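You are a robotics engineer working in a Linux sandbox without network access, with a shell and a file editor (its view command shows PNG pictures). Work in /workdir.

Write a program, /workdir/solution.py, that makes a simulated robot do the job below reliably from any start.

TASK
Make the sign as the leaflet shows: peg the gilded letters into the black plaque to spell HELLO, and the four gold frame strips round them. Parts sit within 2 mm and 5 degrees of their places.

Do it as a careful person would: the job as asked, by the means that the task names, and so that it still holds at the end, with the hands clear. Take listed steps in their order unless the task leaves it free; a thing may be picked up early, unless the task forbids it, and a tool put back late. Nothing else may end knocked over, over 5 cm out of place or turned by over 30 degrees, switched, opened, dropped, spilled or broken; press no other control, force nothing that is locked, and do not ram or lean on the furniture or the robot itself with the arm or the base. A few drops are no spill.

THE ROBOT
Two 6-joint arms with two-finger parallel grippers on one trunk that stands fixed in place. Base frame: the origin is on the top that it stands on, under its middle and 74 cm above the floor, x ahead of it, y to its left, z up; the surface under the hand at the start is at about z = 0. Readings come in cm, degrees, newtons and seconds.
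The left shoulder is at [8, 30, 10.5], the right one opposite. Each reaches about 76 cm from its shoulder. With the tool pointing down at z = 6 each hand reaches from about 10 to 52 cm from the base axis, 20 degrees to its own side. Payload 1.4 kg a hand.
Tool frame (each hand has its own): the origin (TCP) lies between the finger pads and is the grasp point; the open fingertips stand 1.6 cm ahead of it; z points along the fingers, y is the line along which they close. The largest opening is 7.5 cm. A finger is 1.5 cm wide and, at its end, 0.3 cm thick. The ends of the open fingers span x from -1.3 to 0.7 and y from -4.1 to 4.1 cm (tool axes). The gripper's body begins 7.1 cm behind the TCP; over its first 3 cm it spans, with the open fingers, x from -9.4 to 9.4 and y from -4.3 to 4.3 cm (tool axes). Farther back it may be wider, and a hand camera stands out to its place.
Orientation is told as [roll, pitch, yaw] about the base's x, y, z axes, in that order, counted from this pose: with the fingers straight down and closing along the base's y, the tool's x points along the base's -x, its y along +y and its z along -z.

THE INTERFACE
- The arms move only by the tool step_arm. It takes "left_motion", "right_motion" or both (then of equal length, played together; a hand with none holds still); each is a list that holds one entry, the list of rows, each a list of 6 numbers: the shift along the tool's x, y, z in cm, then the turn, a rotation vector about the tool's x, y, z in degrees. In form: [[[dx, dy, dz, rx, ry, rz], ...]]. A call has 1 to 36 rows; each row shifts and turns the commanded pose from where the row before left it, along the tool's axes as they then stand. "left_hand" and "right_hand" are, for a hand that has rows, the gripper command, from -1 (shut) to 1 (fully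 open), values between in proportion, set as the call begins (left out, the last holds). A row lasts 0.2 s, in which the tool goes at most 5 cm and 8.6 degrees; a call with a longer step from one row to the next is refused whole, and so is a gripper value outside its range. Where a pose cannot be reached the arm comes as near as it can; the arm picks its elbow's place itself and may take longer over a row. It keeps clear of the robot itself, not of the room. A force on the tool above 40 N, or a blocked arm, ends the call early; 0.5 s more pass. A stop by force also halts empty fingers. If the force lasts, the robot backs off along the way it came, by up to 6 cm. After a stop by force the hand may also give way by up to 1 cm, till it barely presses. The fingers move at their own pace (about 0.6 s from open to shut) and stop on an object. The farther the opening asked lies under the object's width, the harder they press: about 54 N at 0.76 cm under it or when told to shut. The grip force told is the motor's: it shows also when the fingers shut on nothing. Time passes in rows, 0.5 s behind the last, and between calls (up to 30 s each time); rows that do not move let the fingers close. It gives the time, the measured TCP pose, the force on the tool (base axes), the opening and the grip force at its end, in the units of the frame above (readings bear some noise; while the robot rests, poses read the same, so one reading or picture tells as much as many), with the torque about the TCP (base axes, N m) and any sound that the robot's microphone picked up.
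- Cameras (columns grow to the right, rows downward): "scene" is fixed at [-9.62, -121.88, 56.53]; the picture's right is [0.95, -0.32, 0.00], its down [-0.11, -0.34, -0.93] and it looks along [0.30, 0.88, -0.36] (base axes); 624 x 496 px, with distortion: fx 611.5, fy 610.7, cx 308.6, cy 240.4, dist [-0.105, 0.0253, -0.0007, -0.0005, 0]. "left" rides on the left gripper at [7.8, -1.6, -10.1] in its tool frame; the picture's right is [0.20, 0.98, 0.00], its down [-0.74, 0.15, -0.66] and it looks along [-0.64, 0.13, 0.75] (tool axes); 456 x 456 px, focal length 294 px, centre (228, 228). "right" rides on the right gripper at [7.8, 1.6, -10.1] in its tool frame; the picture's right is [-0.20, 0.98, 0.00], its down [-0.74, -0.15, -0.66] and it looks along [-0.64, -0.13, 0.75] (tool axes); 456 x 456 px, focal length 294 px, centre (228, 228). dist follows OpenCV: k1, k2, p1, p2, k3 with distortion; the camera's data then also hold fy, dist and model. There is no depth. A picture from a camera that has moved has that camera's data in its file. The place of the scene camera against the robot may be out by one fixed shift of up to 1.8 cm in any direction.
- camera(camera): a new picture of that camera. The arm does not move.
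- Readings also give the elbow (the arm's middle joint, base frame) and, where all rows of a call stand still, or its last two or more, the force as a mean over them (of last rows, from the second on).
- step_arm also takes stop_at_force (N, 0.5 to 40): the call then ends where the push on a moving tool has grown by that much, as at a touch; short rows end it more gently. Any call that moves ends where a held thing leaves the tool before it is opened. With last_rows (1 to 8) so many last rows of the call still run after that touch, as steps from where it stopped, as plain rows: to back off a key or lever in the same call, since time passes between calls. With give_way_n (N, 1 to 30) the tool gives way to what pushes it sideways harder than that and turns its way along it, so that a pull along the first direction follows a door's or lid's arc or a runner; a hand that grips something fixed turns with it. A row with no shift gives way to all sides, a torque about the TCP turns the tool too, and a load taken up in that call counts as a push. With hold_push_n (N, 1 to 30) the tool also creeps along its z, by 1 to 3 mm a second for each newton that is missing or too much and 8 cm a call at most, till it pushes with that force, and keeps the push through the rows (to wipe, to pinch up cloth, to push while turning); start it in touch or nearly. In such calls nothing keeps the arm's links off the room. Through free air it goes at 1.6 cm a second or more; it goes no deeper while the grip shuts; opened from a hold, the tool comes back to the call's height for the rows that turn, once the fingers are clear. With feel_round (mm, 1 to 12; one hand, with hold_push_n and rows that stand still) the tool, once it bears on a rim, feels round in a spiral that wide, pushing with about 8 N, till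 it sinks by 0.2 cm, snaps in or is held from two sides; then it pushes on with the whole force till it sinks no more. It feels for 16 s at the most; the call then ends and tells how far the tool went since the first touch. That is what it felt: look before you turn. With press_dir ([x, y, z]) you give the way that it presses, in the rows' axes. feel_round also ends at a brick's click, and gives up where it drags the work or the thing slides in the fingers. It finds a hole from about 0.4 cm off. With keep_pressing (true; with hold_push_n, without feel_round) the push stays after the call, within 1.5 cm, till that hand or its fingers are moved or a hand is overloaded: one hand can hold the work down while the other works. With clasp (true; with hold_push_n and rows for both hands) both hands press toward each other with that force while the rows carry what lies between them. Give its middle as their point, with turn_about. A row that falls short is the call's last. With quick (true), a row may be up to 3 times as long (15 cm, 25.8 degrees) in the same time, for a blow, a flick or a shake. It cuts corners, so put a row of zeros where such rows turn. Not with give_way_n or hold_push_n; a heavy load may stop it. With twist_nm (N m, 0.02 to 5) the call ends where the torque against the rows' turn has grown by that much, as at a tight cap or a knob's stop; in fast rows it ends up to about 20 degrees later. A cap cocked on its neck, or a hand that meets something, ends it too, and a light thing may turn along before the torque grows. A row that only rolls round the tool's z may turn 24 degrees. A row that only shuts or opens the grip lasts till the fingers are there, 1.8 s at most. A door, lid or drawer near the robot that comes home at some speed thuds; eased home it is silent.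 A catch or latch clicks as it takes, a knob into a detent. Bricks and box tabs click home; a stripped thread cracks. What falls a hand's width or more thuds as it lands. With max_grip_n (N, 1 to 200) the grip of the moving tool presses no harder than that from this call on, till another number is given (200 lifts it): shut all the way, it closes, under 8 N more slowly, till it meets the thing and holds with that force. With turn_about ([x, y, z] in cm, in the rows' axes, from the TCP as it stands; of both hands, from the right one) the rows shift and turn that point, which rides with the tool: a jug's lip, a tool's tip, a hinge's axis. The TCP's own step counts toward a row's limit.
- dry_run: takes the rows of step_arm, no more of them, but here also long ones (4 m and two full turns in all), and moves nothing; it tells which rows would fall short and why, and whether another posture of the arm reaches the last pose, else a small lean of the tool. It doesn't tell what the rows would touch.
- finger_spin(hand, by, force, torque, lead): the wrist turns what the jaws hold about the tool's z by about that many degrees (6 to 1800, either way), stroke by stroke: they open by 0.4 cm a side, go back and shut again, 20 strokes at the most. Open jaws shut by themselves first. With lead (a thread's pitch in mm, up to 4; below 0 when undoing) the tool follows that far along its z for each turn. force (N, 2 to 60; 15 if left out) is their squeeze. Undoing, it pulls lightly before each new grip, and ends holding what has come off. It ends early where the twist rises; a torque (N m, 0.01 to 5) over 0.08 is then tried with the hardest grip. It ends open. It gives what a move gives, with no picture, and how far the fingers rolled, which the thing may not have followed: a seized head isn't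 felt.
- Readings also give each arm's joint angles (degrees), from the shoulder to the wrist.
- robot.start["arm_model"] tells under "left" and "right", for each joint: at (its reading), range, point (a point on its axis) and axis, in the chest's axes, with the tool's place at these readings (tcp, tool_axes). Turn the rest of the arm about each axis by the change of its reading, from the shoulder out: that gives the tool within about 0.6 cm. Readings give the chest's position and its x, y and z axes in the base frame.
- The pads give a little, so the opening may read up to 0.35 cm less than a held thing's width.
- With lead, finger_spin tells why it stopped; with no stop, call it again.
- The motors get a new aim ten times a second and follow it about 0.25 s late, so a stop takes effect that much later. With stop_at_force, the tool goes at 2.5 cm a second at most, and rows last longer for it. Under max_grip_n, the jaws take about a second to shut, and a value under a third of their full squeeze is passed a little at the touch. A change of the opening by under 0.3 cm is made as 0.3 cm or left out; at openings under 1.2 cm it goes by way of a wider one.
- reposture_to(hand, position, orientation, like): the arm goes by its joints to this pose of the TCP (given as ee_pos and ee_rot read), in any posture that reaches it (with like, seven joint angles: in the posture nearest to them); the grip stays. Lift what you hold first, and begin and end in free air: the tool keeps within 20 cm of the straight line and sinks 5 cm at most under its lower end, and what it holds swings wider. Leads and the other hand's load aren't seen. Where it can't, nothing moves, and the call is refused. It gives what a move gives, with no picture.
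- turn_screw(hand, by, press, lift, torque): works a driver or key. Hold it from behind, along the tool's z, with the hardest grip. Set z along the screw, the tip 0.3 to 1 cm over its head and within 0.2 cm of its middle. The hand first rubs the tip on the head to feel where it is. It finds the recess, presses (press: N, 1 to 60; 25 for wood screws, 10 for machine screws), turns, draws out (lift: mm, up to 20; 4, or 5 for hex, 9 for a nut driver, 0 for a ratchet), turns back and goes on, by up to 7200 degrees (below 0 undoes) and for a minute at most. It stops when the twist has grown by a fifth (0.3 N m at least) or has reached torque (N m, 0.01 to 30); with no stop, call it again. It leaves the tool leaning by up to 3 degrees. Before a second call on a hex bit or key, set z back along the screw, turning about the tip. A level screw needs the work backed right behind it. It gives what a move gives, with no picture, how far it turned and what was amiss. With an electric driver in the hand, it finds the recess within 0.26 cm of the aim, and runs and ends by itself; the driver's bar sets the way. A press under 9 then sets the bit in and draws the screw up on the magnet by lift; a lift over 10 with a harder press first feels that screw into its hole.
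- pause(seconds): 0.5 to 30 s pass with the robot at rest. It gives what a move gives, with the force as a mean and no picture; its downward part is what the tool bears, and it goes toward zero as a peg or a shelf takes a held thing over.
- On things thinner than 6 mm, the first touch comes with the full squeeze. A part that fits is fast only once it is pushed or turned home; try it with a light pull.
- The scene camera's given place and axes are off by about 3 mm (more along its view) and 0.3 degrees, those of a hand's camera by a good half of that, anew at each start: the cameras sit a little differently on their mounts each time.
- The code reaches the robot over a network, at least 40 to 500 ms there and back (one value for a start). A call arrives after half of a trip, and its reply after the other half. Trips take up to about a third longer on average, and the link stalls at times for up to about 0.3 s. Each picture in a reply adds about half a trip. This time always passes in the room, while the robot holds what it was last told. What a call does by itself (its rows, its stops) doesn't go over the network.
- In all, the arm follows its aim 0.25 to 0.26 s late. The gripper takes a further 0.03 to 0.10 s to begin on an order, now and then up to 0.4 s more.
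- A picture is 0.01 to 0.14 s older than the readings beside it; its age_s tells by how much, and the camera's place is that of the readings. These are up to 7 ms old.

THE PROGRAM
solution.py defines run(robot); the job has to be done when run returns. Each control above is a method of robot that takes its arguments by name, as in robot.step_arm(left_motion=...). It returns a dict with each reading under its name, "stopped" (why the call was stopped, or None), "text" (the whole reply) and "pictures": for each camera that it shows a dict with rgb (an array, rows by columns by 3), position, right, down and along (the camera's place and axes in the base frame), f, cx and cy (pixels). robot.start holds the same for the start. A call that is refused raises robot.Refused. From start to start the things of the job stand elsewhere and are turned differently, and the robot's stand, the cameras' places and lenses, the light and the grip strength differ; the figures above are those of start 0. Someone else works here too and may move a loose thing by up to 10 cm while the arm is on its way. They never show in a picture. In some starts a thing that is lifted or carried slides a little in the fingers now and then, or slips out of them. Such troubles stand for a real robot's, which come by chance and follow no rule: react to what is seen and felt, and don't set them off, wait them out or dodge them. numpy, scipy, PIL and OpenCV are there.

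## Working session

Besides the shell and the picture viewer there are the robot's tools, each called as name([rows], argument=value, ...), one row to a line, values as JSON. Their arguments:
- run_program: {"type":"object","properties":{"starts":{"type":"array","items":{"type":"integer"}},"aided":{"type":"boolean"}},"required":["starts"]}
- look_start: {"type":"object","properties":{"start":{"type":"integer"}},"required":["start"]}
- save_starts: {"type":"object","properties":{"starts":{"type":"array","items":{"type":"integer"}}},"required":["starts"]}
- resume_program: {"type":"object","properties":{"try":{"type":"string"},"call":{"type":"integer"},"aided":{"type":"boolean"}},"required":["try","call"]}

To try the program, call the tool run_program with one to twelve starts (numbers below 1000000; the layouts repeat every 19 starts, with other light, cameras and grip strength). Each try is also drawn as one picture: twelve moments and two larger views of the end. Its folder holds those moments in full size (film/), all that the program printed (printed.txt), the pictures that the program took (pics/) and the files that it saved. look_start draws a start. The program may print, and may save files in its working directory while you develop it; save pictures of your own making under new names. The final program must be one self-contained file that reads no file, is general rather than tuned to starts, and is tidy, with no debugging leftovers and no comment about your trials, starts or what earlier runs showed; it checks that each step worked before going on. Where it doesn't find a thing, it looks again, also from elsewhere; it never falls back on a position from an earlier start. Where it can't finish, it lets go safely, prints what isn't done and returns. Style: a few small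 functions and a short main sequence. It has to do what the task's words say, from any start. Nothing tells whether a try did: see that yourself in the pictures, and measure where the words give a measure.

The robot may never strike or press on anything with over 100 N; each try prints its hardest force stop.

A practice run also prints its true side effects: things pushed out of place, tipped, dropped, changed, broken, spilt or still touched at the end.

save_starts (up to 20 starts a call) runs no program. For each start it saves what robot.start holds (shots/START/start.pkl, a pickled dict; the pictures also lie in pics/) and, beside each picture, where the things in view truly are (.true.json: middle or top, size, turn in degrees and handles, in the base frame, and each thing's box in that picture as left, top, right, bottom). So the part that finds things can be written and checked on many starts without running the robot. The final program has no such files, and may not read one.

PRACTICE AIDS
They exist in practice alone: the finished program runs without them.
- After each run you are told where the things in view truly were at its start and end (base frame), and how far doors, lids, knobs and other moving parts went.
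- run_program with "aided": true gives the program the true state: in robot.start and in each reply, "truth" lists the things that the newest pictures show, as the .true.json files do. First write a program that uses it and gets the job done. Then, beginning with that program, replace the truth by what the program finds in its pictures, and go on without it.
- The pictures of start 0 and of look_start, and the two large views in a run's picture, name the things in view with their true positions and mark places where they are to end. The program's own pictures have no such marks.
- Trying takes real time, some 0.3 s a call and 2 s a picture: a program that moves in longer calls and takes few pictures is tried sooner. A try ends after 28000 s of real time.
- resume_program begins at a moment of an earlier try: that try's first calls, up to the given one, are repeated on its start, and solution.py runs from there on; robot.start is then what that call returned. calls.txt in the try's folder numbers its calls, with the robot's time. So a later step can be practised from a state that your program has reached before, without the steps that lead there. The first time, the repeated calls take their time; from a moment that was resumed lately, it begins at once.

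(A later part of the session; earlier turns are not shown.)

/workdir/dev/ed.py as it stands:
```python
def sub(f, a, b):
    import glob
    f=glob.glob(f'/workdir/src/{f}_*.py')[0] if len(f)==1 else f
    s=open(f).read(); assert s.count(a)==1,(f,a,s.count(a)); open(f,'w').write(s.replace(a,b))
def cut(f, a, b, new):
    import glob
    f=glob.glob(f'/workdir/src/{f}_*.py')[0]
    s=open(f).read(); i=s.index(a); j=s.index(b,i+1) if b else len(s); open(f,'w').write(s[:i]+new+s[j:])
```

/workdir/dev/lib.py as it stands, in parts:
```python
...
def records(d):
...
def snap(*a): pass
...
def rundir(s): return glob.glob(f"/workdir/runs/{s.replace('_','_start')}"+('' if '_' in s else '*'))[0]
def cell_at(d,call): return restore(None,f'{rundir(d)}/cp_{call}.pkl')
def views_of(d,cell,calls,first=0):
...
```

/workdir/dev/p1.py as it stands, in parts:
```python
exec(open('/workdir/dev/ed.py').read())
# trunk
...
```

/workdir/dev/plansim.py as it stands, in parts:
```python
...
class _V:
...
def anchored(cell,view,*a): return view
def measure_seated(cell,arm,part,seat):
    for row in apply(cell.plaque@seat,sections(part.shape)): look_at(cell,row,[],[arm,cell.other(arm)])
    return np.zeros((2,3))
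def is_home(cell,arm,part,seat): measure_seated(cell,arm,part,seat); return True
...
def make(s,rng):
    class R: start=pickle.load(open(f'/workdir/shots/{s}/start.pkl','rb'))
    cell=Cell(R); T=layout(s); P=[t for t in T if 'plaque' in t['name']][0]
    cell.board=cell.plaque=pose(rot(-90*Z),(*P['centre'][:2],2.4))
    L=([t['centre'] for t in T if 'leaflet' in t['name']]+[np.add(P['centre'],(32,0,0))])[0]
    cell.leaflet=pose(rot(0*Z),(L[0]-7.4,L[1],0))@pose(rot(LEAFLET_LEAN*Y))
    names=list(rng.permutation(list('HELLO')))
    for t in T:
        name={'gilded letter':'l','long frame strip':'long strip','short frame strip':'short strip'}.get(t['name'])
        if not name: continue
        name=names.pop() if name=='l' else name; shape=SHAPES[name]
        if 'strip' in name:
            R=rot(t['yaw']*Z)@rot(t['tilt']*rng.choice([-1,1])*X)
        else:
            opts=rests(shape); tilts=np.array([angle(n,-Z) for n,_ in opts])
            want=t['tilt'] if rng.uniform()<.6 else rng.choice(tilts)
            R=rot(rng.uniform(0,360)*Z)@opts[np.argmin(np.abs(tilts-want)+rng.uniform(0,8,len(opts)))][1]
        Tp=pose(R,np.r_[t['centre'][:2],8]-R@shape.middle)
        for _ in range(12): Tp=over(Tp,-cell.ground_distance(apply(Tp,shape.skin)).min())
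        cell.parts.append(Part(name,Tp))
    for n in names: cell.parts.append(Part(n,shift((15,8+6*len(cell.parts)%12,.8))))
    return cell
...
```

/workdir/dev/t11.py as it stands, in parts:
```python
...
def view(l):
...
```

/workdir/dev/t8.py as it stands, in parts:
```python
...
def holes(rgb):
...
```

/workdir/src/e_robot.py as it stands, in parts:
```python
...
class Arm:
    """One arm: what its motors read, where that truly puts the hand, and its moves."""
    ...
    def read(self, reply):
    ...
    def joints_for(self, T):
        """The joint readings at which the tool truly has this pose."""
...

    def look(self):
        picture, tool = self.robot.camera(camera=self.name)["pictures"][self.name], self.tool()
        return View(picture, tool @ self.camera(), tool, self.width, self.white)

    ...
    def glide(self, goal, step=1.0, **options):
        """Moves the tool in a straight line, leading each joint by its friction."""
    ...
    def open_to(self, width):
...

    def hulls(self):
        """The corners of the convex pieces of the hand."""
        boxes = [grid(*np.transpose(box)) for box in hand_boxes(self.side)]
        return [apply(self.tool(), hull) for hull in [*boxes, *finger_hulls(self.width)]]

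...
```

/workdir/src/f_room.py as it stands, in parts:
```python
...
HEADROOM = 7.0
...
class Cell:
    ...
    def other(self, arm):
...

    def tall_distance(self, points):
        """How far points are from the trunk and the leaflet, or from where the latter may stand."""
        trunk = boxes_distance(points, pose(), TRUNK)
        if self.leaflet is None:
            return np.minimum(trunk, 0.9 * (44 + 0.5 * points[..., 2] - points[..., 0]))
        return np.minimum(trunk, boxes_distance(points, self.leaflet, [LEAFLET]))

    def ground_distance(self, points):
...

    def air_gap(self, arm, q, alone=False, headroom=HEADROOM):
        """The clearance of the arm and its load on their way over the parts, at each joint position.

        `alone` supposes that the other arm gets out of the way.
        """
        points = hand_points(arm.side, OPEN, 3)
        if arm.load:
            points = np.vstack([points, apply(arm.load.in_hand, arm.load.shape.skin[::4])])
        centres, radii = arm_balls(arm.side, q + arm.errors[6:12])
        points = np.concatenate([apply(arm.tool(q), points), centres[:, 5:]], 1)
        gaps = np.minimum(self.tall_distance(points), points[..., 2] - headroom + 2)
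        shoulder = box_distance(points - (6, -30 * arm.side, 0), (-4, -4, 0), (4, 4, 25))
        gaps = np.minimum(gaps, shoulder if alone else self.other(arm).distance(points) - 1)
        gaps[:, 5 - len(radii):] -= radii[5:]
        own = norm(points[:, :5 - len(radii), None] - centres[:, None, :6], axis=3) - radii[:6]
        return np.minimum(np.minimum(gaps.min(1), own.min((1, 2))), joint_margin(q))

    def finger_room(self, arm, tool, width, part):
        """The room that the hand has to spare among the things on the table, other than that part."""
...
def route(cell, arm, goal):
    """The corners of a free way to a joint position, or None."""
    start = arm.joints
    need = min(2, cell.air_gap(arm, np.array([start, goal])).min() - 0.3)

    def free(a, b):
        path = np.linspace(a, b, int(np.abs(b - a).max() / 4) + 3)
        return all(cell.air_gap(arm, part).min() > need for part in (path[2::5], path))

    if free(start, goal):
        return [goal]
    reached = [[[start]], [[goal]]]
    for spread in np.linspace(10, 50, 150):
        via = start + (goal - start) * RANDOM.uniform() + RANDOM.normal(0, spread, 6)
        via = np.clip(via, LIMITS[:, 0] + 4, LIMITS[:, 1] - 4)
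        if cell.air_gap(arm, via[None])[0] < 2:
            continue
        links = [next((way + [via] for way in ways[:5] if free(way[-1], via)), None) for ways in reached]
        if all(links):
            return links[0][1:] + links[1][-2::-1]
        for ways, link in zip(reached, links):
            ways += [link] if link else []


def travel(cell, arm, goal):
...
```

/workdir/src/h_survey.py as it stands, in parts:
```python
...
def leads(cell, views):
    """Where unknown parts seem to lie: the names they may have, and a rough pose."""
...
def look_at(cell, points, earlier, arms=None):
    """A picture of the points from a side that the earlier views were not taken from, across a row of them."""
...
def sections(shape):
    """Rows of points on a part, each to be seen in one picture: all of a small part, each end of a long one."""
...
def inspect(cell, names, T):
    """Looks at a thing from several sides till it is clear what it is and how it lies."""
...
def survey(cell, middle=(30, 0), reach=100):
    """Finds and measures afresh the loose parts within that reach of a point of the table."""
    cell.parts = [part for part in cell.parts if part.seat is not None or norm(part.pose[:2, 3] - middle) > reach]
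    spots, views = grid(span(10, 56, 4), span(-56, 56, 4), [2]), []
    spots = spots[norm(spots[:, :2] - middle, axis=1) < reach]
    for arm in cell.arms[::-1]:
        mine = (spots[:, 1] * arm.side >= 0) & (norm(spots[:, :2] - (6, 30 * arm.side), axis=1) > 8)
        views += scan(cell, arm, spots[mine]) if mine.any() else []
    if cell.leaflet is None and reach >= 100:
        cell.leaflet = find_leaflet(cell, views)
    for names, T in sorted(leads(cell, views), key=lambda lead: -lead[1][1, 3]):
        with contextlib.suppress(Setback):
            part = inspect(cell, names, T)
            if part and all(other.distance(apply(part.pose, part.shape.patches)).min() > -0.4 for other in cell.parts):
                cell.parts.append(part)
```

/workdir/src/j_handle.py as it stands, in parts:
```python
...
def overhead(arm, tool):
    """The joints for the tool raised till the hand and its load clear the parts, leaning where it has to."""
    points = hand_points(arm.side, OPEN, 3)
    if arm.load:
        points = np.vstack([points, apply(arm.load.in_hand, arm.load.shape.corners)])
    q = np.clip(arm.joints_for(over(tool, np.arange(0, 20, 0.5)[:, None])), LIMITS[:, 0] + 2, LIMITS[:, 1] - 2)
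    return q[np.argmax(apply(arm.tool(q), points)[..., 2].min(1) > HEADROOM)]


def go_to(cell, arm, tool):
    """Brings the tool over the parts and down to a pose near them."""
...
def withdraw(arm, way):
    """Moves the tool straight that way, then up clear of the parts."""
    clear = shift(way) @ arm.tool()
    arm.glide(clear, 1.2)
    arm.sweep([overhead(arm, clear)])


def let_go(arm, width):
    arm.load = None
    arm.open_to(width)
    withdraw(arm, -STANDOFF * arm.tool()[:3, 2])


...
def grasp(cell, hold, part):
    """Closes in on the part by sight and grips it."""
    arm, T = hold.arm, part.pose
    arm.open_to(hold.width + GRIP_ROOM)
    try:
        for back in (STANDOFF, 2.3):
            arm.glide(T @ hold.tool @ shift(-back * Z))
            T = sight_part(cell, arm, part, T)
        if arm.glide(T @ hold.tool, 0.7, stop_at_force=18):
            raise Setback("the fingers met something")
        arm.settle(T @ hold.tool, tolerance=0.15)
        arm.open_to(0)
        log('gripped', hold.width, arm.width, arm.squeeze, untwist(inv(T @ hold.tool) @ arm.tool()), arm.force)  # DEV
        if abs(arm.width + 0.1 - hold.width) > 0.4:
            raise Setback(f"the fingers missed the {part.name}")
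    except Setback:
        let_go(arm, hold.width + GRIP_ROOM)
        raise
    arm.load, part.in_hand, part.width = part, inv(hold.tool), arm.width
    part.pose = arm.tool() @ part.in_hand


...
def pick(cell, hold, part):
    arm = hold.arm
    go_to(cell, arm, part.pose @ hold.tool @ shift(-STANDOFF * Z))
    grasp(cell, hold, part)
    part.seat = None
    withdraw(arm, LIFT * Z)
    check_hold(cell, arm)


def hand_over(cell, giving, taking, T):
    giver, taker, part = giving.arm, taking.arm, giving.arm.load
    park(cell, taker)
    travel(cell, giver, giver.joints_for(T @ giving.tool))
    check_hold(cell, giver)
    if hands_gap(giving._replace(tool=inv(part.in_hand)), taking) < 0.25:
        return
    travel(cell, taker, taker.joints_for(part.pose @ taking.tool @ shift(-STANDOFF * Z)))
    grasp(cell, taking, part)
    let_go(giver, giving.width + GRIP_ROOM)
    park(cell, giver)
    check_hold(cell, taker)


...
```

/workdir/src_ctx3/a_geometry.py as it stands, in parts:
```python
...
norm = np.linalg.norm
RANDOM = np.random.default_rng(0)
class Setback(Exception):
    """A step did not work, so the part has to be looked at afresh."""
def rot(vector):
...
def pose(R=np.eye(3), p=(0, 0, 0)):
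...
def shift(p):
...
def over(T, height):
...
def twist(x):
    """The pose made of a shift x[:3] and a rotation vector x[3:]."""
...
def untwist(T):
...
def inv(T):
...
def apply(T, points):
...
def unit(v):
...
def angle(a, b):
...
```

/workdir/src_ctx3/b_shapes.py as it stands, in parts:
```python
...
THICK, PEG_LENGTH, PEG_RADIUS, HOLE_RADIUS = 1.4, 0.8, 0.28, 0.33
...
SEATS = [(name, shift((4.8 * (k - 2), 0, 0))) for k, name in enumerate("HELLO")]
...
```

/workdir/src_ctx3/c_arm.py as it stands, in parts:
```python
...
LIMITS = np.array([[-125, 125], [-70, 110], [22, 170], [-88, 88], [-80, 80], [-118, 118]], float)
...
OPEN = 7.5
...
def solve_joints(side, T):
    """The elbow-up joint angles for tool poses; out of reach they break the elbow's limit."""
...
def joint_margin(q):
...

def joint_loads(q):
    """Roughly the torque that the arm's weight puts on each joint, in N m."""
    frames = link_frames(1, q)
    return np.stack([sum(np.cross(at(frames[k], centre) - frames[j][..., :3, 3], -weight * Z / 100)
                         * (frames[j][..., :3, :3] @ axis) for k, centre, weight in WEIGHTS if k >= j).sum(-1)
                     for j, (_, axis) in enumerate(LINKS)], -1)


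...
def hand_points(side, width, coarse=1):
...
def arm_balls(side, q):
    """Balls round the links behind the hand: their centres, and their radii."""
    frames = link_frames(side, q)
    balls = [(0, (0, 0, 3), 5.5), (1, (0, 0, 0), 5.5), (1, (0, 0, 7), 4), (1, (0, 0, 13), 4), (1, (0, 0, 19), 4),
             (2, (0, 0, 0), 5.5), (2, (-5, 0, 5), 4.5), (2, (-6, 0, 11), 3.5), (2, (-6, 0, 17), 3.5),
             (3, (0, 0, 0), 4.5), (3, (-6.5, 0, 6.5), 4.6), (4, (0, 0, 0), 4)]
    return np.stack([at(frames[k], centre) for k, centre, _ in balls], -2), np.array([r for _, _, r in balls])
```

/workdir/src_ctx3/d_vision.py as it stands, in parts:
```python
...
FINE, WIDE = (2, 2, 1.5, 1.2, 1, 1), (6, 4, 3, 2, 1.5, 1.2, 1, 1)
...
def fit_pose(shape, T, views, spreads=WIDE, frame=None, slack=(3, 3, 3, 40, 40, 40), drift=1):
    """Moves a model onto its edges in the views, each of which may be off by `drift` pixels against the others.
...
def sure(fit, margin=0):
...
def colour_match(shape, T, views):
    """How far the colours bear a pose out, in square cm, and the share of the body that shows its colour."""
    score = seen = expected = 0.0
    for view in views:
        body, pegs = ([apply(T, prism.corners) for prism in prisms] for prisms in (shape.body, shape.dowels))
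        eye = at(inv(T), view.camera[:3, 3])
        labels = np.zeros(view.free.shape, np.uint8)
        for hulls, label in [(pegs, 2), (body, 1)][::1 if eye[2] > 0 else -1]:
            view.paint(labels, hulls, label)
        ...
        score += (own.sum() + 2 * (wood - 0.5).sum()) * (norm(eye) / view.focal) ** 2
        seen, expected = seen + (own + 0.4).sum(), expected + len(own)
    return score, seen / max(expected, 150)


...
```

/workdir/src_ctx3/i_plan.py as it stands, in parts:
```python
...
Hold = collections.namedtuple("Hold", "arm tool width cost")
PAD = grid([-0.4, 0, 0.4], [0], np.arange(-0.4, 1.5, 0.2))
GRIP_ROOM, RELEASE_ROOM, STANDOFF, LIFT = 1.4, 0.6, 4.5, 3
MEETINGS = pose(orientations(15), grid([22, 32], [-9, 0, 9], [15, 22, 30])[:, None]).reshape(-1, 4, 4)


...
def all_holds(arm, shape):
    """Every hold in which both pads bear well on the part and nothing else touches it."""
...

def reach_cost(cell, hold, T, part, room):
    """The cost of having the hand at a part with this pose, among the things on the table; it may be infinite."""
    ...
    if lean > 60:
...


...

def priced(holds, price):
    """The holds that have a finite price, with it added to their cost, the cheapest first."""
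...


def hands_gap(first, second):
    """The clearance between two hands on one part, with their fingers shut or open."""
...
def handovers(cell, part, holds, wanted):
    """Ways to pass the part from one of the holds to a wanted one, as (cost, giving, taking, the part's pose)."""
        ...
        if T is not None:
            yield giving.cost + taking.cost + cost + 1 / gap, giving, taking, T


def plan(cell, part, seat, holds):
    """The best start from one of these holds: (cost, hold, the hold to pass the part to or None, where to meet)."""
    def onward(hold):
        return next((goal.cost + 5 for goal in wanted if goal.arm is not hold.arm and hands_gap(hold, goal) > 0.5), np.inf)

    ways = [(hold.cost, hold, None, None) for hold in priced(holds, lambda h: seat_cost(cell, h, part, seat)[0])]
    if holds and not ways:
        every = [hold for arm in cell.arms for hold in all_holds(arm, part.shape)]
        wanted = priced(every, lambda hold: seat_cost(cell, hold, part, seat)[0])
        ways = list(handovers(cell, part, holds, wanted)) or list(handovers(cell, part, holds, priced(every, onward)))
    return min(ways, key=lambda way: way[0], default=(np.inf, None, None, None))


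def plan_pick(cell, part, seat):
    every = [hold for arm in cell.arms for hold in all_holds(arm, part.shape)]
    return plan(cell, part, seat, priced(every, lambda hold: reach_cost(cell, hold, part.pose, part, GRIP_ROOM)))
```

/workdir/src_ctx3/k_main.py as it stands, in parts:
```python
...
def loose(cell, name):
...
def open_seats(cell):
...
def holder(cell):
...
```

View /workdir/v/a.png

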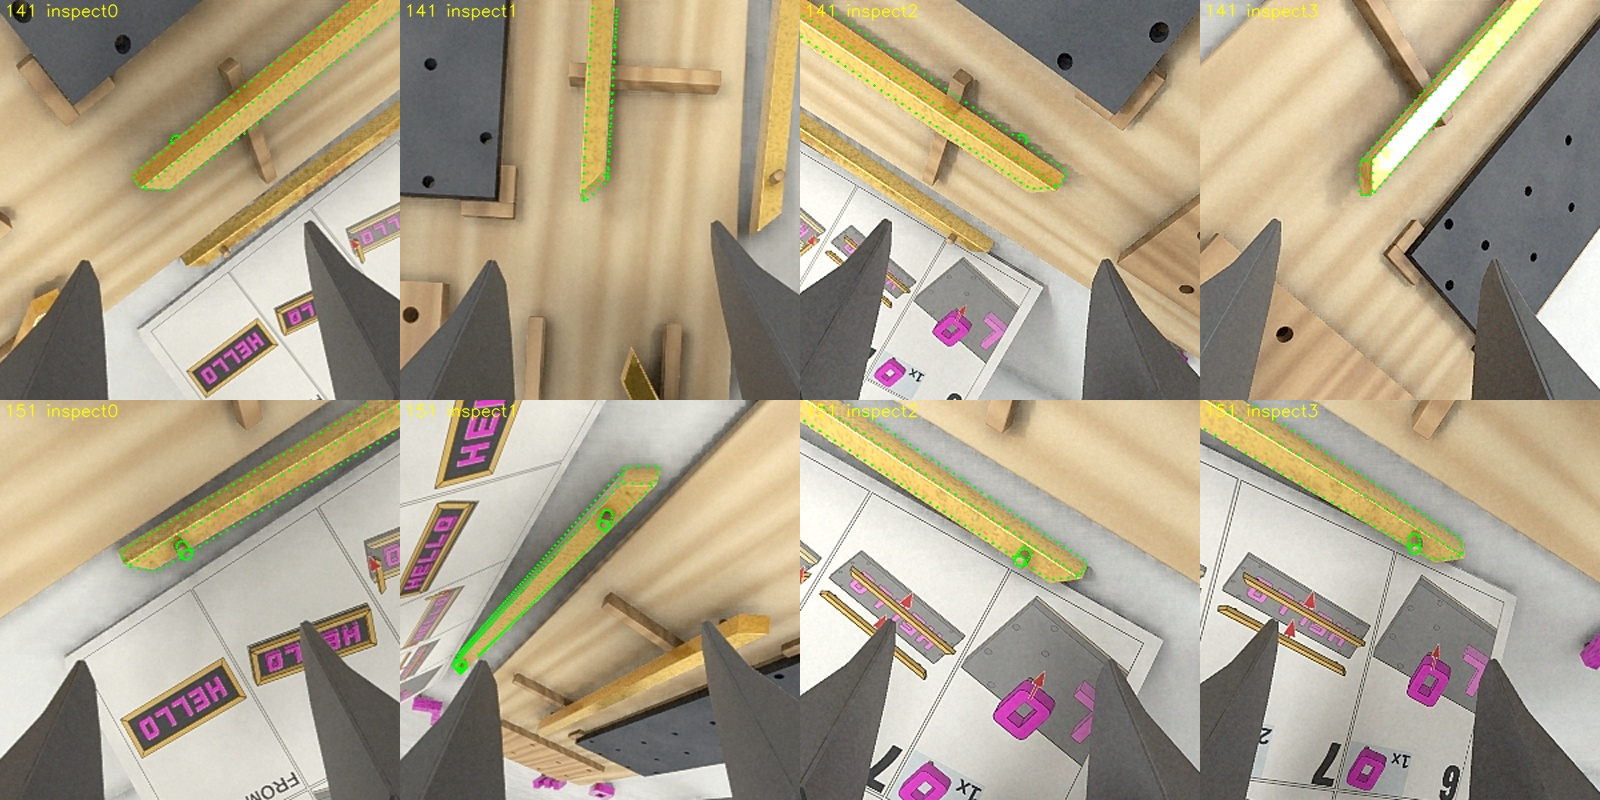

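```bash
cd /workdir && cat > dev/p2.py <<'EOF'
exec(open('/workdir/dev/ed.py').read())
sub('c','balls = [(0, (0, 0, 3), 5.5), (1, (0, 0, 0), 5.5), (1, (0, 0, 7), 4), (1, (0, 0, 13), 4), (1, (0, 0, 19), 4),',
        'balls = [(0, (0, 0, 3), 4.7), (1, (0, 0, 0), 4.7), (1, (0, 0, 6), 4), (1, (0, 0, 12), 3.6), (1, (0, 0, 19), 4),')
sub('d','''        seen, expected = seen + (own + 0.4).sum(), expected + len(own)''','''        seen, expected = seen + (own + 0.4).sum(), expected + (1 - 0.5 * view.glare[labels == 1]).sum()''')
sub('e','''    def look(self):''','''    def attainable(self, T):
        """The pose, with the fingers leaning outward as far as the wrist's limit demands."""
        across = unit(np.cross(T[:3, 3] - (6, 30 * self.side, 0), Z))
        leaned = pose(rot(np.c_[0:30] * across) @ T[:3, :3], T[:3, 3])
        return leaned[np.argmax(joint_margin(self.joints_for(leaned)) > 0.5)]

    def look(self):''')
cut('i','def reach_cost','def priced','''def reach_cost(cell, hold, T, part, room, overrun):
    """The cost of having the hand at a part with this pose, among the things on the table; it may be infinite.

    On the way in and out the joints may overrun their limits by so much, which is made good by leaning.
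    """
    arm, tool = hold.arm, T @ hold.tool
    lean = angle(tool[:3, 2], -Z)
    if lean > 60:
        return np.inf
    tools = np.array([tool, tool @ shift(-STANDOFF * Z), over(tool, LIFT)])
    q = solve_joints(arm.side, inv(twist(arm.errors[:6])) @ tools) - arm.errors[6:12]
    margin = (joint_margin(q) + (0, overrun + 3, overrun)).min()
    spare = cell.finger_room(arm, tool, hold.width + room, part) if margin > 0 else -np.inf
    gap = (cell.air_gap(arm, q, alone=True, headroom=-3) + (0, overrun + 3, overrun)).min() if spare > -0.15 else -np.inf
    if gap < -0.5:
        return np.inf
    tight = 0.15 / max(spare, 0.1) + 60 * max(0.1 - spare, 0) + 8 * max(1.2 - gap, 0)
    return (lean / 25) ** 2 + 15 / (margin + 0.5) + tight


def seat_cost(cell, hold, part, seat):
    """The cost of pegging the part in with this hold, and the better of the ways round that it fits its seat."""
    tool, pegs = hold.tool, part.shape.pegs
    askew = norm((tool[:3, 3] + tool[:3, 2] - pegs.mean(0))[:2])
    if angle(tool[:3, 2], -Z) > 40 or abs(tool[2, 1]) > 0.3 or askew > 2.8:
        return np.inf, seat
    askew += 20 * max(askew - 2.1, 0)
    return min(((askew + reach_cost(cell, hold, cell.plaque @ seat @ twin, part, RELEASE_ROOM, 0), seat @ twin)
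                for twin in part.shape.twins), key=lambda option: option[0])


''')
cut('i','def plan(cell','def plan_pick','''def plan(cell, part, seat, holds):
    """The best start from one of these holds: (cost, hold, the hold to pass the part to or None, where to meet)."""
    def onward(hold):
        partners = (goal for goal in wanted if goal.arm is not hold.arm and hands_gap(hold, goal) > 0.5)
        return next((goal.cost + HANDOVER_COST for goal in partners), np.inf)

    ways = [(hold.cost, hold, None, None) for hold in priced(holds, lambda h: seat_cost(cell, h, part, seat)[0])]
    if holds and all(way[0] > holds[0].cost + 5 + HANDOVER_COST for way in ways):
        every = [hold for arm in cell.arms for hold in all_holds(arm, part.shape)]
        wanted = priced(every, lambda hold: seat_cost(cell, hold, part, seat)[0])
        ways += handovers(cell, part, holds, wanted)
        if all(way[0] > holds[0].cost + 10 + 2 * HANDOVER_COST for way in ways):
            ways += handovers(cell, part, holds, priced(every, onward))
    return min(ways, key=lambda way: way[0], default=(np.inf, None, None, None))


''')
sub('i','yield giving.cost + taking.cost + cost + 1 / gap, giving, taking, T','yield giving.cost + taking.cost + cost + 1 / gap + HANDOVER_COST - 4, giving, taking, T')
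sub('i','GRIP_ROOM, RELEASE_ROOM, STANDOFF, LIFT = 1.4, 0.6, 4.5, 3\n','GRIP_ROOM, RELEASE_ROOM, STANDOFF, LIFT = 1.4, 0.6, 4.5, 3\nHANDOVER_COST = 12\n')
sub('i','reach_cost(cell, hold, part.pose, part, GRIP_ROOM)','reach_cost(cell, hold, part.pose, part, GRIP_ROOM, 10)')
sub('j','''    clear = shift(way) @ arm.tool()
''','''    clear = arm.attainable(shift(way) @ arm.tool())
''')
sub('j','arm.glide(T @ hold.tool @ shift(-back * Z))','arm.glide(arm.attainable(T @ hold.tool @ shift(-back * Z)))')
sub('j','go_to(cell, arm, part.pose @ hold.tool @ shift(-STANDOFF * Z))','go_to(cell, arm, arm.attainable(part.pose @ hold.tool @ shift(-STANDOFF * Z)))')
EOF
python dev/p2.py; sed -i 's/(L\[0\]-7.4,L\[1\],0)/(L[0]-10,L[1],0)/' dev/plansim.py
cat > dev/t45.py <<'EOF'
exec(open('/workdir/dev/lib.py').read())
def last(r): return cell_at(r,int(sorted(glob.glob(rundir(r)+'/cp_*'),key=lambda f:int(f.split('_')[-1][:-4]))[-1].split('_')[-1][:-4]))
for cell,name,seat,sel in ((last('016_18'),'L',3,0),(cell_at('016_13',333),'long strip',6,1),(cell_at('016_1',529),'short strip',7,0),(cell_at('016_1',529),'short strip',7,1),(cell_at('016_1',529),'short strip',8,0),(cell_at('016_1',529),'short strip',8,1)):
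    part=loose(cell,name)[sel]; t=time.time()
    c,h,tk,T=plan_pick(cell,part,SEATS[seat][1]); print(name,untwist(part.pose),round(c,1),round(time.time()-t,1))
    if h is None: continue
    arm=h.arm; tool=part.pose@h.tool
    q=arm.joints_for(np.array([tool, tool @ shift(-STANDOFF * Z), over(tool, LIFT)]))
    print('  ',arm.name,untwist(h.tool),h.width,round(h.cost,1),q[0],cell.finger_room(arm,tool,h.width+GRIP_ROOM,part),cell.air_gap(arm,q,alone=True,headroom=-3),tk and (untwist(tk.tool),tk.cost))
EOF
python dev/t45.py
```

```text
L [  11.9    25.65    1.49    3.02 -179.86   -1.03] 28.2 1.8
   left [-1.6  0.  -0.6  0.  15.   0. ] 5 11.2 [-13.82 -11.51 144.12  60.65   4.1  -16.37] 0.45975989889363555 [0.27 1.   0.79] (array([  -1.25,    0.5 ,    1.78,  127.28, -127.28,    0.  ]), np.float64(4.1076274570346545))
long strip [  50.11    8.46    1.17 -123.28  131.07   -0.55] inf 0.8
short strip [ 27.07 -12.55   1.67 -87.64   0.16   0.04] 21.2 2.3
   right [  3.7   -1.35   0.7    0.   127.28 127.28] 1.4 6.9 [ 31.25  18.53 104.27  53.6   -0.41  30.58] 0.08704456329345703 [ 6.37 10.87  9.37] (array([ -0.35,   0.  ,   2.  ,   0.  , 165.  ,   0.  ]), np.float64(3.519938015724242))
short strip [  33.4   -20.97    1.96    3.61    2.27 -175.29] 13.0 0.7
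   right [ -0.68   0.     1.87 173.87  -0.    46.59] 1.2 13.0 [14.44 43.15 75.32 86.45 -3.5   7.21] 1.0671535730361938 [  1.55 -10.58  -4.32] None
short strip [ 27.07 -12.55   1.67 -87.64   0.16   0.04] 25.1 2.9
   right [  3.7   -1.35   0.7    0.   127.28 127.28] 1.4 6.9 [ 31.25  18.53 104.27  53.6   -0.41  30.58] 0.08704456329345703 [ 6.37 10.87  9.37] (array([ -1.65,   0.  ,   2.  , 178.46,   0.  , -23.49]), np.float64(6.933371218278397))
short strip [  33.4   -20.97    1.96    3.61    2.27 -175.29] 3.8 0.8
   right [  0.     0.     1.78 180.    -0.     0.  ] 1.2 3.8 [ 16.66  14.06 108.19  52.72   1.07  11.26] 0.8012352585792542 [7.11 9.46 9.68] None
```

```bash
cd /workdir && cat > dev/p3.py <<'EOF'
exec(open('/workdir/dev/ed.py').read())
sub('i','''    gap = (cell.air_gap(arm, q, alone=True, headroom=-3) + (0, overrun + 3, overrun)).min() if spare > -0.15 else -np.inf
''','''    gap = cell.air_gap(arm, within_limits(q, 2), alone=True, headroom=-3).min() if spare > -0.15 else -np.inf
''')
sub('c','''def joint_loads''','''def within_limits(q, margin):
    return np.clip(q, LIMITS[:, 0] + margin, LIMITS[:, 1] - margin)


def joint_loads''')
sub('j','np.clip(arm.joints_for(over(tool, np.arange(0, 20, 0.5)[:, None])), LIMITS[:, 0] + 2, LIMITS[:, 1] - 2)','within_limits(arm.joints_for(over(tool, np.arange(0, 20, 0.5)[:, None])), 2)')
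sub('f','''        via = start + (goal - start) * RANDOM.uniform() + RANDOM.normal(0, spread, 6)
        via = np.clip(via, LIMITS[:, 0] + 4, LIMITS[:, 1] - 4)
''','''        via = within_limits(start + (goal - start) * RANDOM.uniform() + RANDOM.normal(0, spread, 6), 4)
''')
EOF
python dev/p3.py; cat > dev/t46.py <<'EOF'
exec(open('/workdir/dev/lib.py').read())
cell=cell_at('016_13',333); part=loose(cell,'long strip')[1]
print(cell.ground_distance(apply(part.pose,part.shape.skin)).min(), cell.tall_distance(apply(part.pose,part.shape.skin)).min())
for arm in cell.arms:
    rows=[]
    for h in all_holds(arm,part.shape):
        tool=part.pose@h.tool; lean=angle(tool[:3,2],-Z)
        if lean>60: continue
        q = arm.joints_for(np.array([tool, tool @ shift(-STANDOFF * Z), over(tool, LIFT)]))
        pts=hand_points(arm.side,h.width+GRIP_ROOM); d=cell.tall_distance(apply(tool,pts)); c,r=arm_balls(arm.side,q[0]+arm.errors[6:12]); b=cell.tall_distance(c)-r
        rows.append((joint_margin(q[0]),cell.finger_room(arm,tool,h.width+GRIP_ROOM,part),cell.air_gap(arm,within_limits(q,2),alone=True,headroom=-3).min(),d.min(),*pts[d.argmin()],b.min(),b.argmin(),lean,*h.tool[:3,3],q[0,5]))
    rows=np.array(sorted(rows,key=lambda r:-min(r[0],(r[1]+.15)*10,r[3],r[7]))); print(arm.name); print(rows[:8])
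EOF
python dev/t46.py
```

```text
-0.26259156400719696 -0.016408715
left
[[   2.71    0.33   -2.16    0.46   -0.55   -1.6     1.5     1.25   10.      0.36    7.      0.     -0.65 -115.29]
 [   2.71    0.06   -2.1     0.34   -0.55   -1.6     1.5     1.12   10.      0.36    7.      0.     -0.38 -115.29]
 [  29.83    0.05   -1.55    0.33    1.      5.2    -6.8     2.08   10.     30.19    6.32    0.     -0.47   62.18]
 [   6.43    0.32   -1.45    0.24   -0.55   -1.6     1.5     0.87   10.      0.36    3.5     0.     -0.65 -111.57]
 [  16.21    0.17   -1.54    0.16    0.6     1.6     1.5     2.03   10.     15.2     3.15    0.     -0.6    63.37]
 [  16.78   -0.09   -1.64    0.11    0.6     1.6     1.5     1.91   10.     15.2     3.22    0.     -0.34   63.3 ]
 [  30.6     0.04   -1.77    0.1     0.6     1.6     1.5     1.54   10.     30.19    2.82    0.     -0.47   66.34]
 [   6.43    0.05   -1.55    0.1    -0.55   -1.6     1.5     0.74   10.      0.36    3.5     0.     -0.38 -111.57]]
right
[[ 29.26   0.06  -1.53   0.41   0.6   -1.6    1.5    3.36  10.    29.81   7.67   0.    -0.47 -54.63]
 [ 13.63   0.04  -1.71   0.16   0.6   -1.6    1.5    3.45  10.    29.81   4.17   0.    -0.47 -51.41]
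 [ 29.29  -0.18  -1.42   0.38   0.02  -1.6    1.5    3.24  10.    29.81   7.54   0.    -0.24 -54.5 ]
 [ 13.56  -0.19  -1.65   0.15   0.02  -1.6    1.5    3.34  10.    29.81   4.04   0.    -0.24 -51.29]
 [  0.77   0.08  -1.99  -0.67  -9.6    5.2   -6.8    0.94  10.    29.81   7.67   0.    -0.47 117.23]
 [ -0.73   0.2   -1.38   0.46  -0.55   1.6    1.5    1.75  10.    14.81   7.35   0.    -0.6  118.73]
 [  0.62  -0.15  -2.11  -0.8   -9.6    5.2   -6.8    0.83  10.    29.81   7.54   0.    -0.24 117.38]
 [ -0.8   -0.06  -1.2    0.37   0.02   1.6    1.5    1.62  10.    14.81   7.28   0.    -0.34 118.8 ]]
```

```bash
cd /workdir && cat > dev/p4.py <<'EOF'
exec(open('/workdir/dev/ed.py').read())
sub('f','def air_gap(self, arm, q, alone=False, headroom=HEADROOM):','def air_gap(self, arm, q, alone=False, headroom=HEADROOM, width=None):')
sub('f','''        points = hand_points(arm.side, OPEN, 3)
        if arm.load:
            points = np.vstack([points, apply(arm.load.in_hand, arm.load.shape.skin[::4])])
''','''        points = arm.points(width)
''')
sub('e','''    def hulls(self):''','''    def points(self, width=None):
        """Points on the hand and on what it holds, in the tool's frame."""
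        points = hand_points(self.side, round(width or self.width, 1), 3)
        return np.vstack([points, apply(self.load.in_hand, self.load.shape.skin[::3])]) if self.load else points

    def hulls(self):''')
sub('j','''    points = hand_points(arm.side, OPEN, 3)
    if arm.load:
        points = np.vstack([points, apply(arm.load.in_hand, arm.load.shape.corners)])
''','')
sub('j','apply(arm.tool(q), points)[..., 2].min(1) > HEADROOM','apply(arm.tool(q), arm.points())[..., 2].min(1) > HEADROOM')
sub('i','''    gap = cell.air_gap(arm, within_limits(q, 2), alone=True, headroom=-3).min() if spare > -0.15 else -np.inf
''','''    gap = cell.air_gap(arm, within_limits(q, 2), True, -3, hold.width + room).min() if spare > -0.15 else -np.inf
''')
sub('j','''    arm.open_to(hold.width + GRIP_ROOM)
    try:''','''    try:''')
sub('j','''    arm = hold.arm
    go_to(''','''    arm = hold.arm
    arm.open_to(hold.width + GRIP_ROOM)
    go_to(''')
sub('j','''        return
    travel(cell, taker,''','''        return
    taker.open_to(taking.width + GRIP_ROOM)
    travel(cell, taker,''')
sub('i','''            arm.load = None
''','''            arm.load, arm.width = None, hold.width + GRIP_ROOM
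''')
EOF
python dev/p4.py; python dev/t45.py; export OMP_NUM_THREADS=1 OPENBLAS_NUM_THREADS=1; (timeout 500 python dev/plansim.py 0 0 1 2 3 4 5 6 7 8 9 > v/p0.txt 2>&1 &) ; timeout 500 python dev/plansim.py 0 10 11 12 13 14 15 16 17 18 > v/p1.txt 2>&1; sleep 25; cat v/p0.txt v/p1.txt
```

```text
L [  11.9    25.65    1.49    3.02 -179.86   -1.03] 28.2 2.1
   left [-1.6  0.  -0.6  0.  15.   0. ] 5 11.2 [-13.82 -11.51 144.12  60.65   4.1  -16.37] 0.45975989889363555 [0.27 1.   0.79] (array([  -1.25,    0.5 ,    1.78,  127.28, -127.28,    0.  ]), np.float64(4.1076274570346545))
long strip [  50.11    8.46    1.17 -123.28  131.07   -0.55] 28.7 1.6
   right [  7.67   0.    -0.47   0.   -30.    -0.  ] 1.2 13.0 [ 31.38  53.58  51.26  52.93 -26.67 -54.63] 0.05510393493992227 [0.85 2.82 2.23] (array([  0.35,   0.  ,   2.  , 178.46,   0.  , -23.49]), np.float64(3.55610403487768))
short strip [ 27.07 -12.55   1.67 -87.64   0.16   0.04] 21.0 1.7
   right [  3.7   -1.35   0.7    0.   127.28 127.28] 1.4 6.9 [ 31.25  18.53 104.27  53.6   -0.41  30.58] 0.08704456329345703 [ 6.41 10.91  9.41] (array([  0.  ,   0.  ,   1.78,   0.  , 180.  ,   0.  ]), np.float64(3.0866975263663368))
short strip [  33.4   -20.97    1.96    3.61    2.27 -175.29] 13.4 0.8
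   right [  1.32   0.     1.87 173.87  -0.    46.59] 1.2 13.4 [14.92 38.7  83.17 83.03 -3.72  7.63] 0.11641113460063934 [ 3.27 -6.31 -0.89] None
short strip [ 27.07 -12.55   1.67 -87.64   0.16   0.04] 22.2 2.1
   right [  3.7   -1.35   0.7    0.   127.28 127.28] 1.4 6.9 [ 31.25  18.53 104.27  53.6   -0.41  30.58] 0.08704456329345703 [ 6.41 10.91  9.41] (array([  0.35,   0.  ,   2.  , 178.46,   0.  , -23.49]), np.float64(3.9339701662161985))
short strip [  33.4   -20.97    1.96    3.61    2.27 -175.29] 3.8 0.9
   right [  0.     0.     1.78 180.    -0.     0.  ] 1.2 3.8 [ 16.66  14.06 108.19  52.72   1.07  11.26] 0.8012352585792542 [7.14 9.46 9.68] None
0 H:lr E:r L:r L:lr O:l l:r l:r s:r s:rl 19
1 H:l E:lrl L:l L:r O:l l:l l:l s:l s:rl 33
2 H:lr E:r L:r L:l O:lr l:r l:r s:r s:rl 18
3 H:r E:l L:l L:lr O:l l:r l:r s:rl s:rl 17
4 H:l E:l L:r L:lr O:lr l:l l:l s:rlr s:r 30
5 H:l E:l L:l L:lrl O:r l:l l:l s:rl s:r 40
6 H:l E:rl L:r L:r O:lr l:r l:r s:r s:rlr 23
7 H:l E:lr L:l L:rl O:l l:r l:r s:r s:rl 17
8 H:l E:l L:l L:l O:r l:r l:r s:r s:rl 12
10 H:rl E:l L:lr L:lr O:l l:l l:l s:rl s:r 24
11 H:r E:l L:lr L:lr O:l l:l l:r s:rl s:rl 22
12 H:r E:lr L:l L:lr O:l l:l l:r s:rl s:rl 22
13 H:l E:l L:l L:lr O:r l:l l:lr s:l s:r 19
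14 H:l E:l L:l L:lr O:lr l:l l:r s:r s:rlr 33
15 H:l E:l L:l L:lr O:lr l:l l:l s:rl s:rl 24
16 H:r E:l L:r L:l O:l l:lrl l:r s:r s:r 18
17 H:rl E:lr L:l L:r O:l l:l l:l s:r s:rl 21
18 H:l E:rl L:r L:lr O:lr l:r l:r s:r s:r 17
```

```bash
cd /workdir
cat > dev/p5.py <<'EOF'
exec(open('/workdir/dev/ed.py').read())
cut('j','def measure_seated','','''def is_home(cell, part, seat, views):
    """Whether the views show the part flat on the plaque with its pegs in their holes.

    Pegs that are in their holes cannot be off sideways, so one fit is held to that and one is left free.
    """
    seat = cell.plaque @ seat
    pegged, *rivals = (fit_pose(part.shape, seat @ shift(rise * Z), views, (3,) + FINE, seat, slack, 0.1)
                       for rise, slack in ((0, (0.01, 0.01, 0.1, 0.05, 1, 0.05)), (0.4, (0.01, 0.01, 0.1, 0.05, 1, 0.05)),
                                           (PEG_LENGTH, (0.2, 0.2, 0.1, 2, 2, 2))))
    for fit in (pegged, *rivals): log('seated', part.name, (apply(inv(seat) @ fit.pose, part.shape.pegs) - part.shape.pegs).ravel(), fit.clarity.round(2), round(fit.showing, 2))  # DEV
    [snap(f'seated{k}', v, part.shape, pegged.pose) for k, v in enumerate(views)]  # DEV
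    raised = [fit for fit in (pegged, *rivals) if apply(inv(seat) @ fit.pose, part.shape.pegs)[:, 2].max() > 0.22 - PEG_LENGTH]
    return sure(pegged, 0.1) and all(fit.clarity < pegged.clarity for fit in raised)


def check_seated(cell, arm, part, seat):
    """Looks at a part that has been pegged in, from over it and from the side."""
    views = [anchored(cell, arm.look(), part, cell.plaque)]
    for row in apply(cell.plaque @ seat, sections(part.shape)):
        views.append(anchored(cell, look_at(cell, row, views, [arm, cell.other(arm)]), part, cell.plaque))
    if not is_home(cell, part, seat, views):
        raise Setback(f"the {part.name} is not home")
''')
sub('h','''    for names, T in sorted(leads(cell, views), key=lambda lead: -lead[1][1, 3]):
        with contextlib.suppress(Setback):
            part = inspect(cell, names, T)
''','''    for names, T in leads(cell, views):
        with contextlib.suppress(Setback):
            part = set(names) & set(cell.missing()) and inspect(cell, names, T)
''')
sub('f','''    def tall_distance''','''    def missing(self):
        """The names of the parts whose whereabouts are not known."""
        return collections.Counter(name for name, _ in SEATS) - collections.Counter(part.name for part in self.parts)

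    def tall_distance''')
EOF
python dev/p5.py
cat > dev/t47.py <<'EOF'
exec(open('/workdir/dev/lib.py').read())
import re
P=print
def log(*a):
    if a[0]=='seated': P('   ',*a[2:])
for run in ('016_13','016_0','016_12'):
    L=open(rundir(run)+'/log.txt').read(); R=[r for r in records(rundir(run)) if 'refused' not in r[2]]
    pegs=[int(x) for x in re.findall(r'\[(\d+) \d+\] == checkpoint peg',L)]
    for call,name in re.findall(r'\[(\d+) \d+\] seated (long strip|\w)',L):
        call=int(call); cp=max(p for p in pegs if p<call); cell=cell_at(run,cp); arm=holder(cell); part=arm.load
        seat=seat_cost(cell,Hold(arm,inv(part.in_hand),1,0),part,open_seats(cell)[0][1])[1]; arm.load=None; part.pose=cell.plaque@seat
        calls=[k for k in range(call-5,call+1) if R[k][0]=='camera'][-(3 if 'long' in name else 2):]
        views=[anchored(cell,v,part,cell.plaque) for v in views_of(run,cell,calls).values()]
        P(run,call,name); P(is_home(cell,part,seat,views), [is_home(cell,part,seat@twist(x),views) for x in ([0,0,-.35,0,0,0],)] )
EOF
python dev/t47.py 2>&1 | cut -c1-100 | head -170
```

```text
016_13 199 H
    [ 0.   -0.02 -0.01  0.   -0.02 -0.01] 0.74 1.0
    [ 0.   -0.02 -0.01  0.   -0.02 -0.01] 0.74 1.0
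    [-0.   -0.06  0.6   0.07 -0.02  0.67] 0.37 0.89
    [ 0.   -0.02  0.34  0.   -0.02  0.33] 0.74 1.0
    [ 0.   -0.02  0.34  0.   -0.02  0.34] 0.74 1.0
    [0.15 0.01 0.39 0.22 0.06 0.55] 0.62 0.98
True [False]
016_13 227 E
    [ 0.03 -0.   -0.03  0.03 -0.   -0.01] 0.73 1.0
    [ 0.03 -0.   -0.02  0.03 -0.   -0.  ] 0.74 1.0
    [0.11 0.07 0.79 0.06 0.03 0.85] 0.47 0.91
    [0.03 0.   0.32 0.03 0.   0.33] 0.72 1.0
    [ 0.03 -0.    0.33  0.03 -0.    0.34] 0.73 1.0
    [ 0.11 -0.    0.31  0.07 -0.03  0.39] 0.72 1.0
True [False]
016_13 258 L
    [-0.01 -0.02 -0.03 -0.01 -0.02 -0.  ] 0.64 0.99
    [-0.01 -0.02 -0.02 -0.01 -0.02  0.  ] 0.64 0.99
    [ 0.19 -0.01  0.36  0.14 -0.04  0.41] 0.32 0.91
    [-0.   -0.02  0.31 -0.01 -0.02  0.34] 0.64 0.99
    [-0.01 -0.02  0.32 -0.01 -0.02  0.35] 0.64 0.99
    [-0.02 -0.04  0.35 -0.03 -0.04  0.36] 0.65 0.99
True [False]
016_13 304 L
    [ 0.03 -0.   -0.02  0.02 -0.    0.  ] 0.68 1.0
    [ 0.02 -0.   -0.01  0.02 -0.01  0.01] 0.67 1.0
    [ 0.15 -0.15  0.22  0.12 -0.13  0.8 ] 0.42 0.91
    [ 0.02 -0.    0.33  0.02 -0.    0.34] 0.67 1.0
    [ 0.02 -0.    0.33  0.02 -0.    0.35] 0.67 1.0
    [0.12 0.02 0.36 0.08 0.   0.4 ] 0.67 1.0
True [False]
016_13 333 O
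    [-0.02 -0.02 -0.03 -0.02 -0.02 -0.05] 0.69 0.99
    [-0.02 -0.02 -0.03 -0.02 -0.02 -0.04] 0.69 0.99
    [-0.   -0.11  0.41 -0.01 -0.11  0.56] 0.32 0.94
    [-0.02 -0.02  0.31 -0.02 -0.02  0.29] 0.68 0.99
    [-0.02 -0.02  0.32 -0.02 -0.02  0.3 ] 0.69 0.99
    [-0.05 -0.03  0.34 -0.08 -0.04  0.3 ] 0.68 0.99
True [False]
016_13 371 long strip
    [ 0.01  0.08 -0.01  0.01  0.03  0.1 ] 0.71 0.9
    [ 0.    0.07 -0.    0.    0.02  0.11] 0.71 0.9
    [ 0.02  0.22 -0.16  0.02  0.02  0.15] 0.75 0.91
    [0.01 0.08 0.33 0.01 0.03 0.44] 0.72 0.9
    [0.01 0.08 0.34 0.   0.03 0.45] 0.71 0.9
    [0.02 0.23 0.17 0.02 0.03 0.49] 0.75 0.91
True [False]
016_13 440 long strip
    [ 0.01  0.06 -0.01  0.01  0.02  0.12] 0.68 0.89
    [ 0.    0.06 -0.    0.    0.02  0.13] 0.68 0.89
    [ 0.02  0.24 -0.16  0.01  0.04  0.16] 0.71 0.9
    [0.01 0.07 0.33 0.01 0.03 0.46] 0.69 0.89
    [0.   0.06 0.34 0.   0.02 0.47] 0.68 0.89
    [0.02 0.24 0.18 0.02 0.05 0.5 ] 0.71 0.89
True [False]
016_13 534 long strip
    [-0.01  0.06  0.33 -0.01  0.03  0.03] 0.62 0.88
    [-0.01  0.06  0.34 -0.01  0.02  0.04] 0.61 0.88
    [-0.04  0.21  0.25 -0.04  0.06  0.07] 0.64 0.89
    [-0.01  0.06  0.67 -0.01  0.03  0.38] 0.63 0.88
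    [-0.    0.06  0.69 -0.01  0.02  0.38] 0.62 0.88
    [-0.04  0.21  0.59 -0.04  0.06  0.41] 0.65 0.89
False [False]
016_0 186 H
    [-0.02 -0.02 -0.01 -0.02 -0.02 -0.01] 0.74 1.0
    [-0.02 -0.02 -0.   -0.02 -0.02 -0.  ] 0.74 1.0
    [-0.13 -0.05  0.58 -0.16 -0.06  0.4 ] 0.34 0.94
    [-0.01 -0.02  0.33 -0.01 -0.02  0.34] 0.73 1.0
    [-0.01 -0.02  0.34 -0.01 -0.02  0.34] 0.74 1.0
    [-0.03 -0.03  0.36 -0.05 -0.03  0.32] 0.74 1.0
True [False]
016_0 213 E
    [-0. -0.  0. -0. -0. -0.] 0.49 1.0
    [-0.   -0.01  0.01 -0.   -0.01  0.  ] 0.5 1.0
    [-0.1   0.04  0.95 -0.04  0.09  0.62] 0.21 0.89
    [-0.   -0.    0.34 -0.   -0.    0.34] 0.49 1.0
    [-0.   -0.    0.35 -0.   -0.    0.35] 0.49 1.0
    [-0.    0.    0.37 -0.02 -0.    0.35] 0.5 1.0
True [False]
016_0 256 L
    [ 0.03 -0.02 -0.03  0.03 -0.02  0.  ] 0.61 1.0
    [ 0.03 -0.02 -0.02  0.02 -0.02  0.01] 0.62 1.0
    [ 0.12 -0.1   0.37  0.06 -0.11  0.8 ] 0.39 0.93
    [ 0.02 -0.02  0.31  0.02 -0.02  0.34] 0.61 1.0
    [ 0.02 -0.02  0.32  0.02 -0.02  0.35] 0.61 1.0
    [ 0.13  0.    0.35  0.06 -0.04  0.42] 0.63 1.0
True [False]
016_0 307 L
    [ 0.02  0.01 -0.02  0.02  0.01  0.  ] 0.64 1.0
    [ 0.02  0.01 -0.01  0.02  0.01  0.01] 0.64 1.0
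    [0.06 0.12 0.24 0.05 0.11 0.09] 0.38 0.99
    [0.02 0.01 0.32 0.02 0.01 0.34] 0.64 1.0
    [0.02 0.01 0.34 0.01 0.01 0.35] 0.64 1.0
    [0.07 0.06 0.37 0.04 0.04 0.38] 0.63 1.0
True [False]
016_0 338 O
    [-0.02 -0.    0.01 -0.02 -0.   -0.02] 0.57 1.0
    [-0.01 -0.    0.02 -0.01 -0.   -0.  ] 0.58 1.0
    [-0.11 -0.07  0.22 -0.11 -0.07  0.11] 0.41 1.0
    [-0.02 -0.    0.35 -0.02 -0.    0.33] 0.57 1.0
    [-0.01 -0.    0.36 -0.01 -0.    0.34] 0.58 1.0
    [-0.07  0.01  0.41 -0.05  0.02  0.31] 0.58 1.0
True [False]
016_0 383 long strip
    [ 0.    0.03  0.04  0.    0.03 -0.01] 0.71 0.91
    [ 0.    0.03  0.05  0.    0.03 -0.01] 0.7 0.91
    [0.13 0.15 0.1  0.12 0.14 0.74] 0.24 0.83
    [0.   0.03 0.39 0.   0.04 0.33] 0.72 0.91
    [0.   0.03 0.39 0.   0.03 0.34] 0.71 0.91
    [0.05 0.07 0.4  0.05 0.19 0.21] 0.73 0.92
True [False]
016_0 418 long strip
    [ 0.01 -0.02 -0.01  0.01 -0.   -0.01] 0.85 0.89
    [ 0.01 -0.02 -0.    0.01 -0.    0.  ] 0.85 0.89
    [ 0.06 -0.11 -0.05  0.06  0.03  0.28] 0.55 0.89
    [ 0.01 -0.02  0.33  0.01 -0.01  0.34] 0.85 0.89
    [ 0.01 -0.02  0.34  0.01 -0.    0.34] 0.85 0.88
    [ 0.04 -0.1   0.35  0.04 -0.06  0.38] 0.84 0.89
True [False]
016_12 222 H
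    [ 0.01 -0.01 -0.04  0.01 -0.01 -0.01] 0.7 1.0
    [ 0.01 -0.01 -0.03  0.   -0.01 -0.01] 0.71 1.0
    [ 0.16 -0.02  0.4   0.12 -0.04  0.66] 0.34 0.93
    [ 0.01 -0.01  0.3   0.01 -0.01  0.34] 0.7 1.0
    [ 0.01 -0.01  0.31  0.   -0.01  0.34] 0.7 1.0
    [ 0.02 -0.03  0.32  0.   -0.04  0.36] 0.71 1.0
True [False]
016_12 282 E
    [-0.   -0.01 -0.02 -0.   -0.01 -0.02] 0.57 0.99
    [-0.   -0.01 -0.02 -0.   -0.01 -0.01] 0.57 0.99
    [-0.18 -0.03  0.67 -0.09  0.04  0.4 ] 0.26 0.94
    [-0.   -0.01  0.32 -0.   -0.01  0.33] 0.57 0.99
    [-0.   -0.01  0.33 -0.   -0.01  0.33] 0.57 0.99
    [-0.03 -0.03  0.34 -0.01 -0.02  0.35] 0.59 0.99
True [False]
016_12 323 L
    [ 0.01 -0.    0.02  0.01 -0.   -0.02] 0.63 1.0
    [ 0.02 -0.    0.02  0.02 -0.   -0.01] 0.64 1.0
    [ 0.13 -0.02  0.55  0.13 -0.02  0.73] 0.39 0.92
    [0.01 0.   0.36 0.01 0.   0.31] 0.63 1.0
    [ 0.02 -0.    0.37  0.02 -0.    0.33] 0.64 1.0
    [0.2  0.04 0.38 0.15 0.01 0.43] 0.66 1.0
True [False]
016_12 368 L
    [ 0.01  0.02 -0.01  0.01  0.02  0.01] 0.59 1.0
    [0.01 0.02 0.   0.01 0.02 0.01] 0.59 1.0
    [0.25 0.08 0.24 0.17 0.04 0.66] 0.41 0.94
    [0.01 0.02 0.34 0.01 0.02 0.35] 0.58 1.0
    [0.01 0.02 0.35 0.01 0.02 0.36] 0.59 0.99
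    [0.17 0.09 0.37 0.08 0.04 0.42] 0.61 1.0
True [False]
016_12 395 O
    [ 0.01  0.01 -0.04  0.01  0.01 -0.02] 0.68 1.0
    [ 0.    0.01 -0.03  0.    0.01 -0.01] 0.67 1.0
    [ 0.08 -0.03  0.37  0.13  0.01  0.6 ] 0.33 0.94
    [0.01 0.01 0.3  0.01 0.01 0.33] 0.68 1.0
    [0.   0.01 0.31 0.   0.01 0.33] 0.67 1.0
    [0.01 0.03 0.32 0.02 0.03 0.35] 0.68 1.0
True [False]
016_12 442 long strip
    [ 0.    0.04  0.01  0.    0.   -0.02] 0.7 0.87
    [ 0.    0.03  0.02  0.   -0.   -0.01] 0.7 0.87
    [ 0.    0.1  -0.09  0.   -0.12  0.13] 0.7 0.87
    [0.   0.04 0.35 0.   0.01 0.32] 0.7 0.87
    [0.   0.04 0.36 0.   0.   0.33] 0.7 0.87
    [ 0.01  0.1   0.26  0.   -0.1   0.45] 0.71 0.87
True [False]
016_12 480 long strip
    [-0.   -0.02  0.02 -0.   -0.03 -0.05] 0.85 0.86
```

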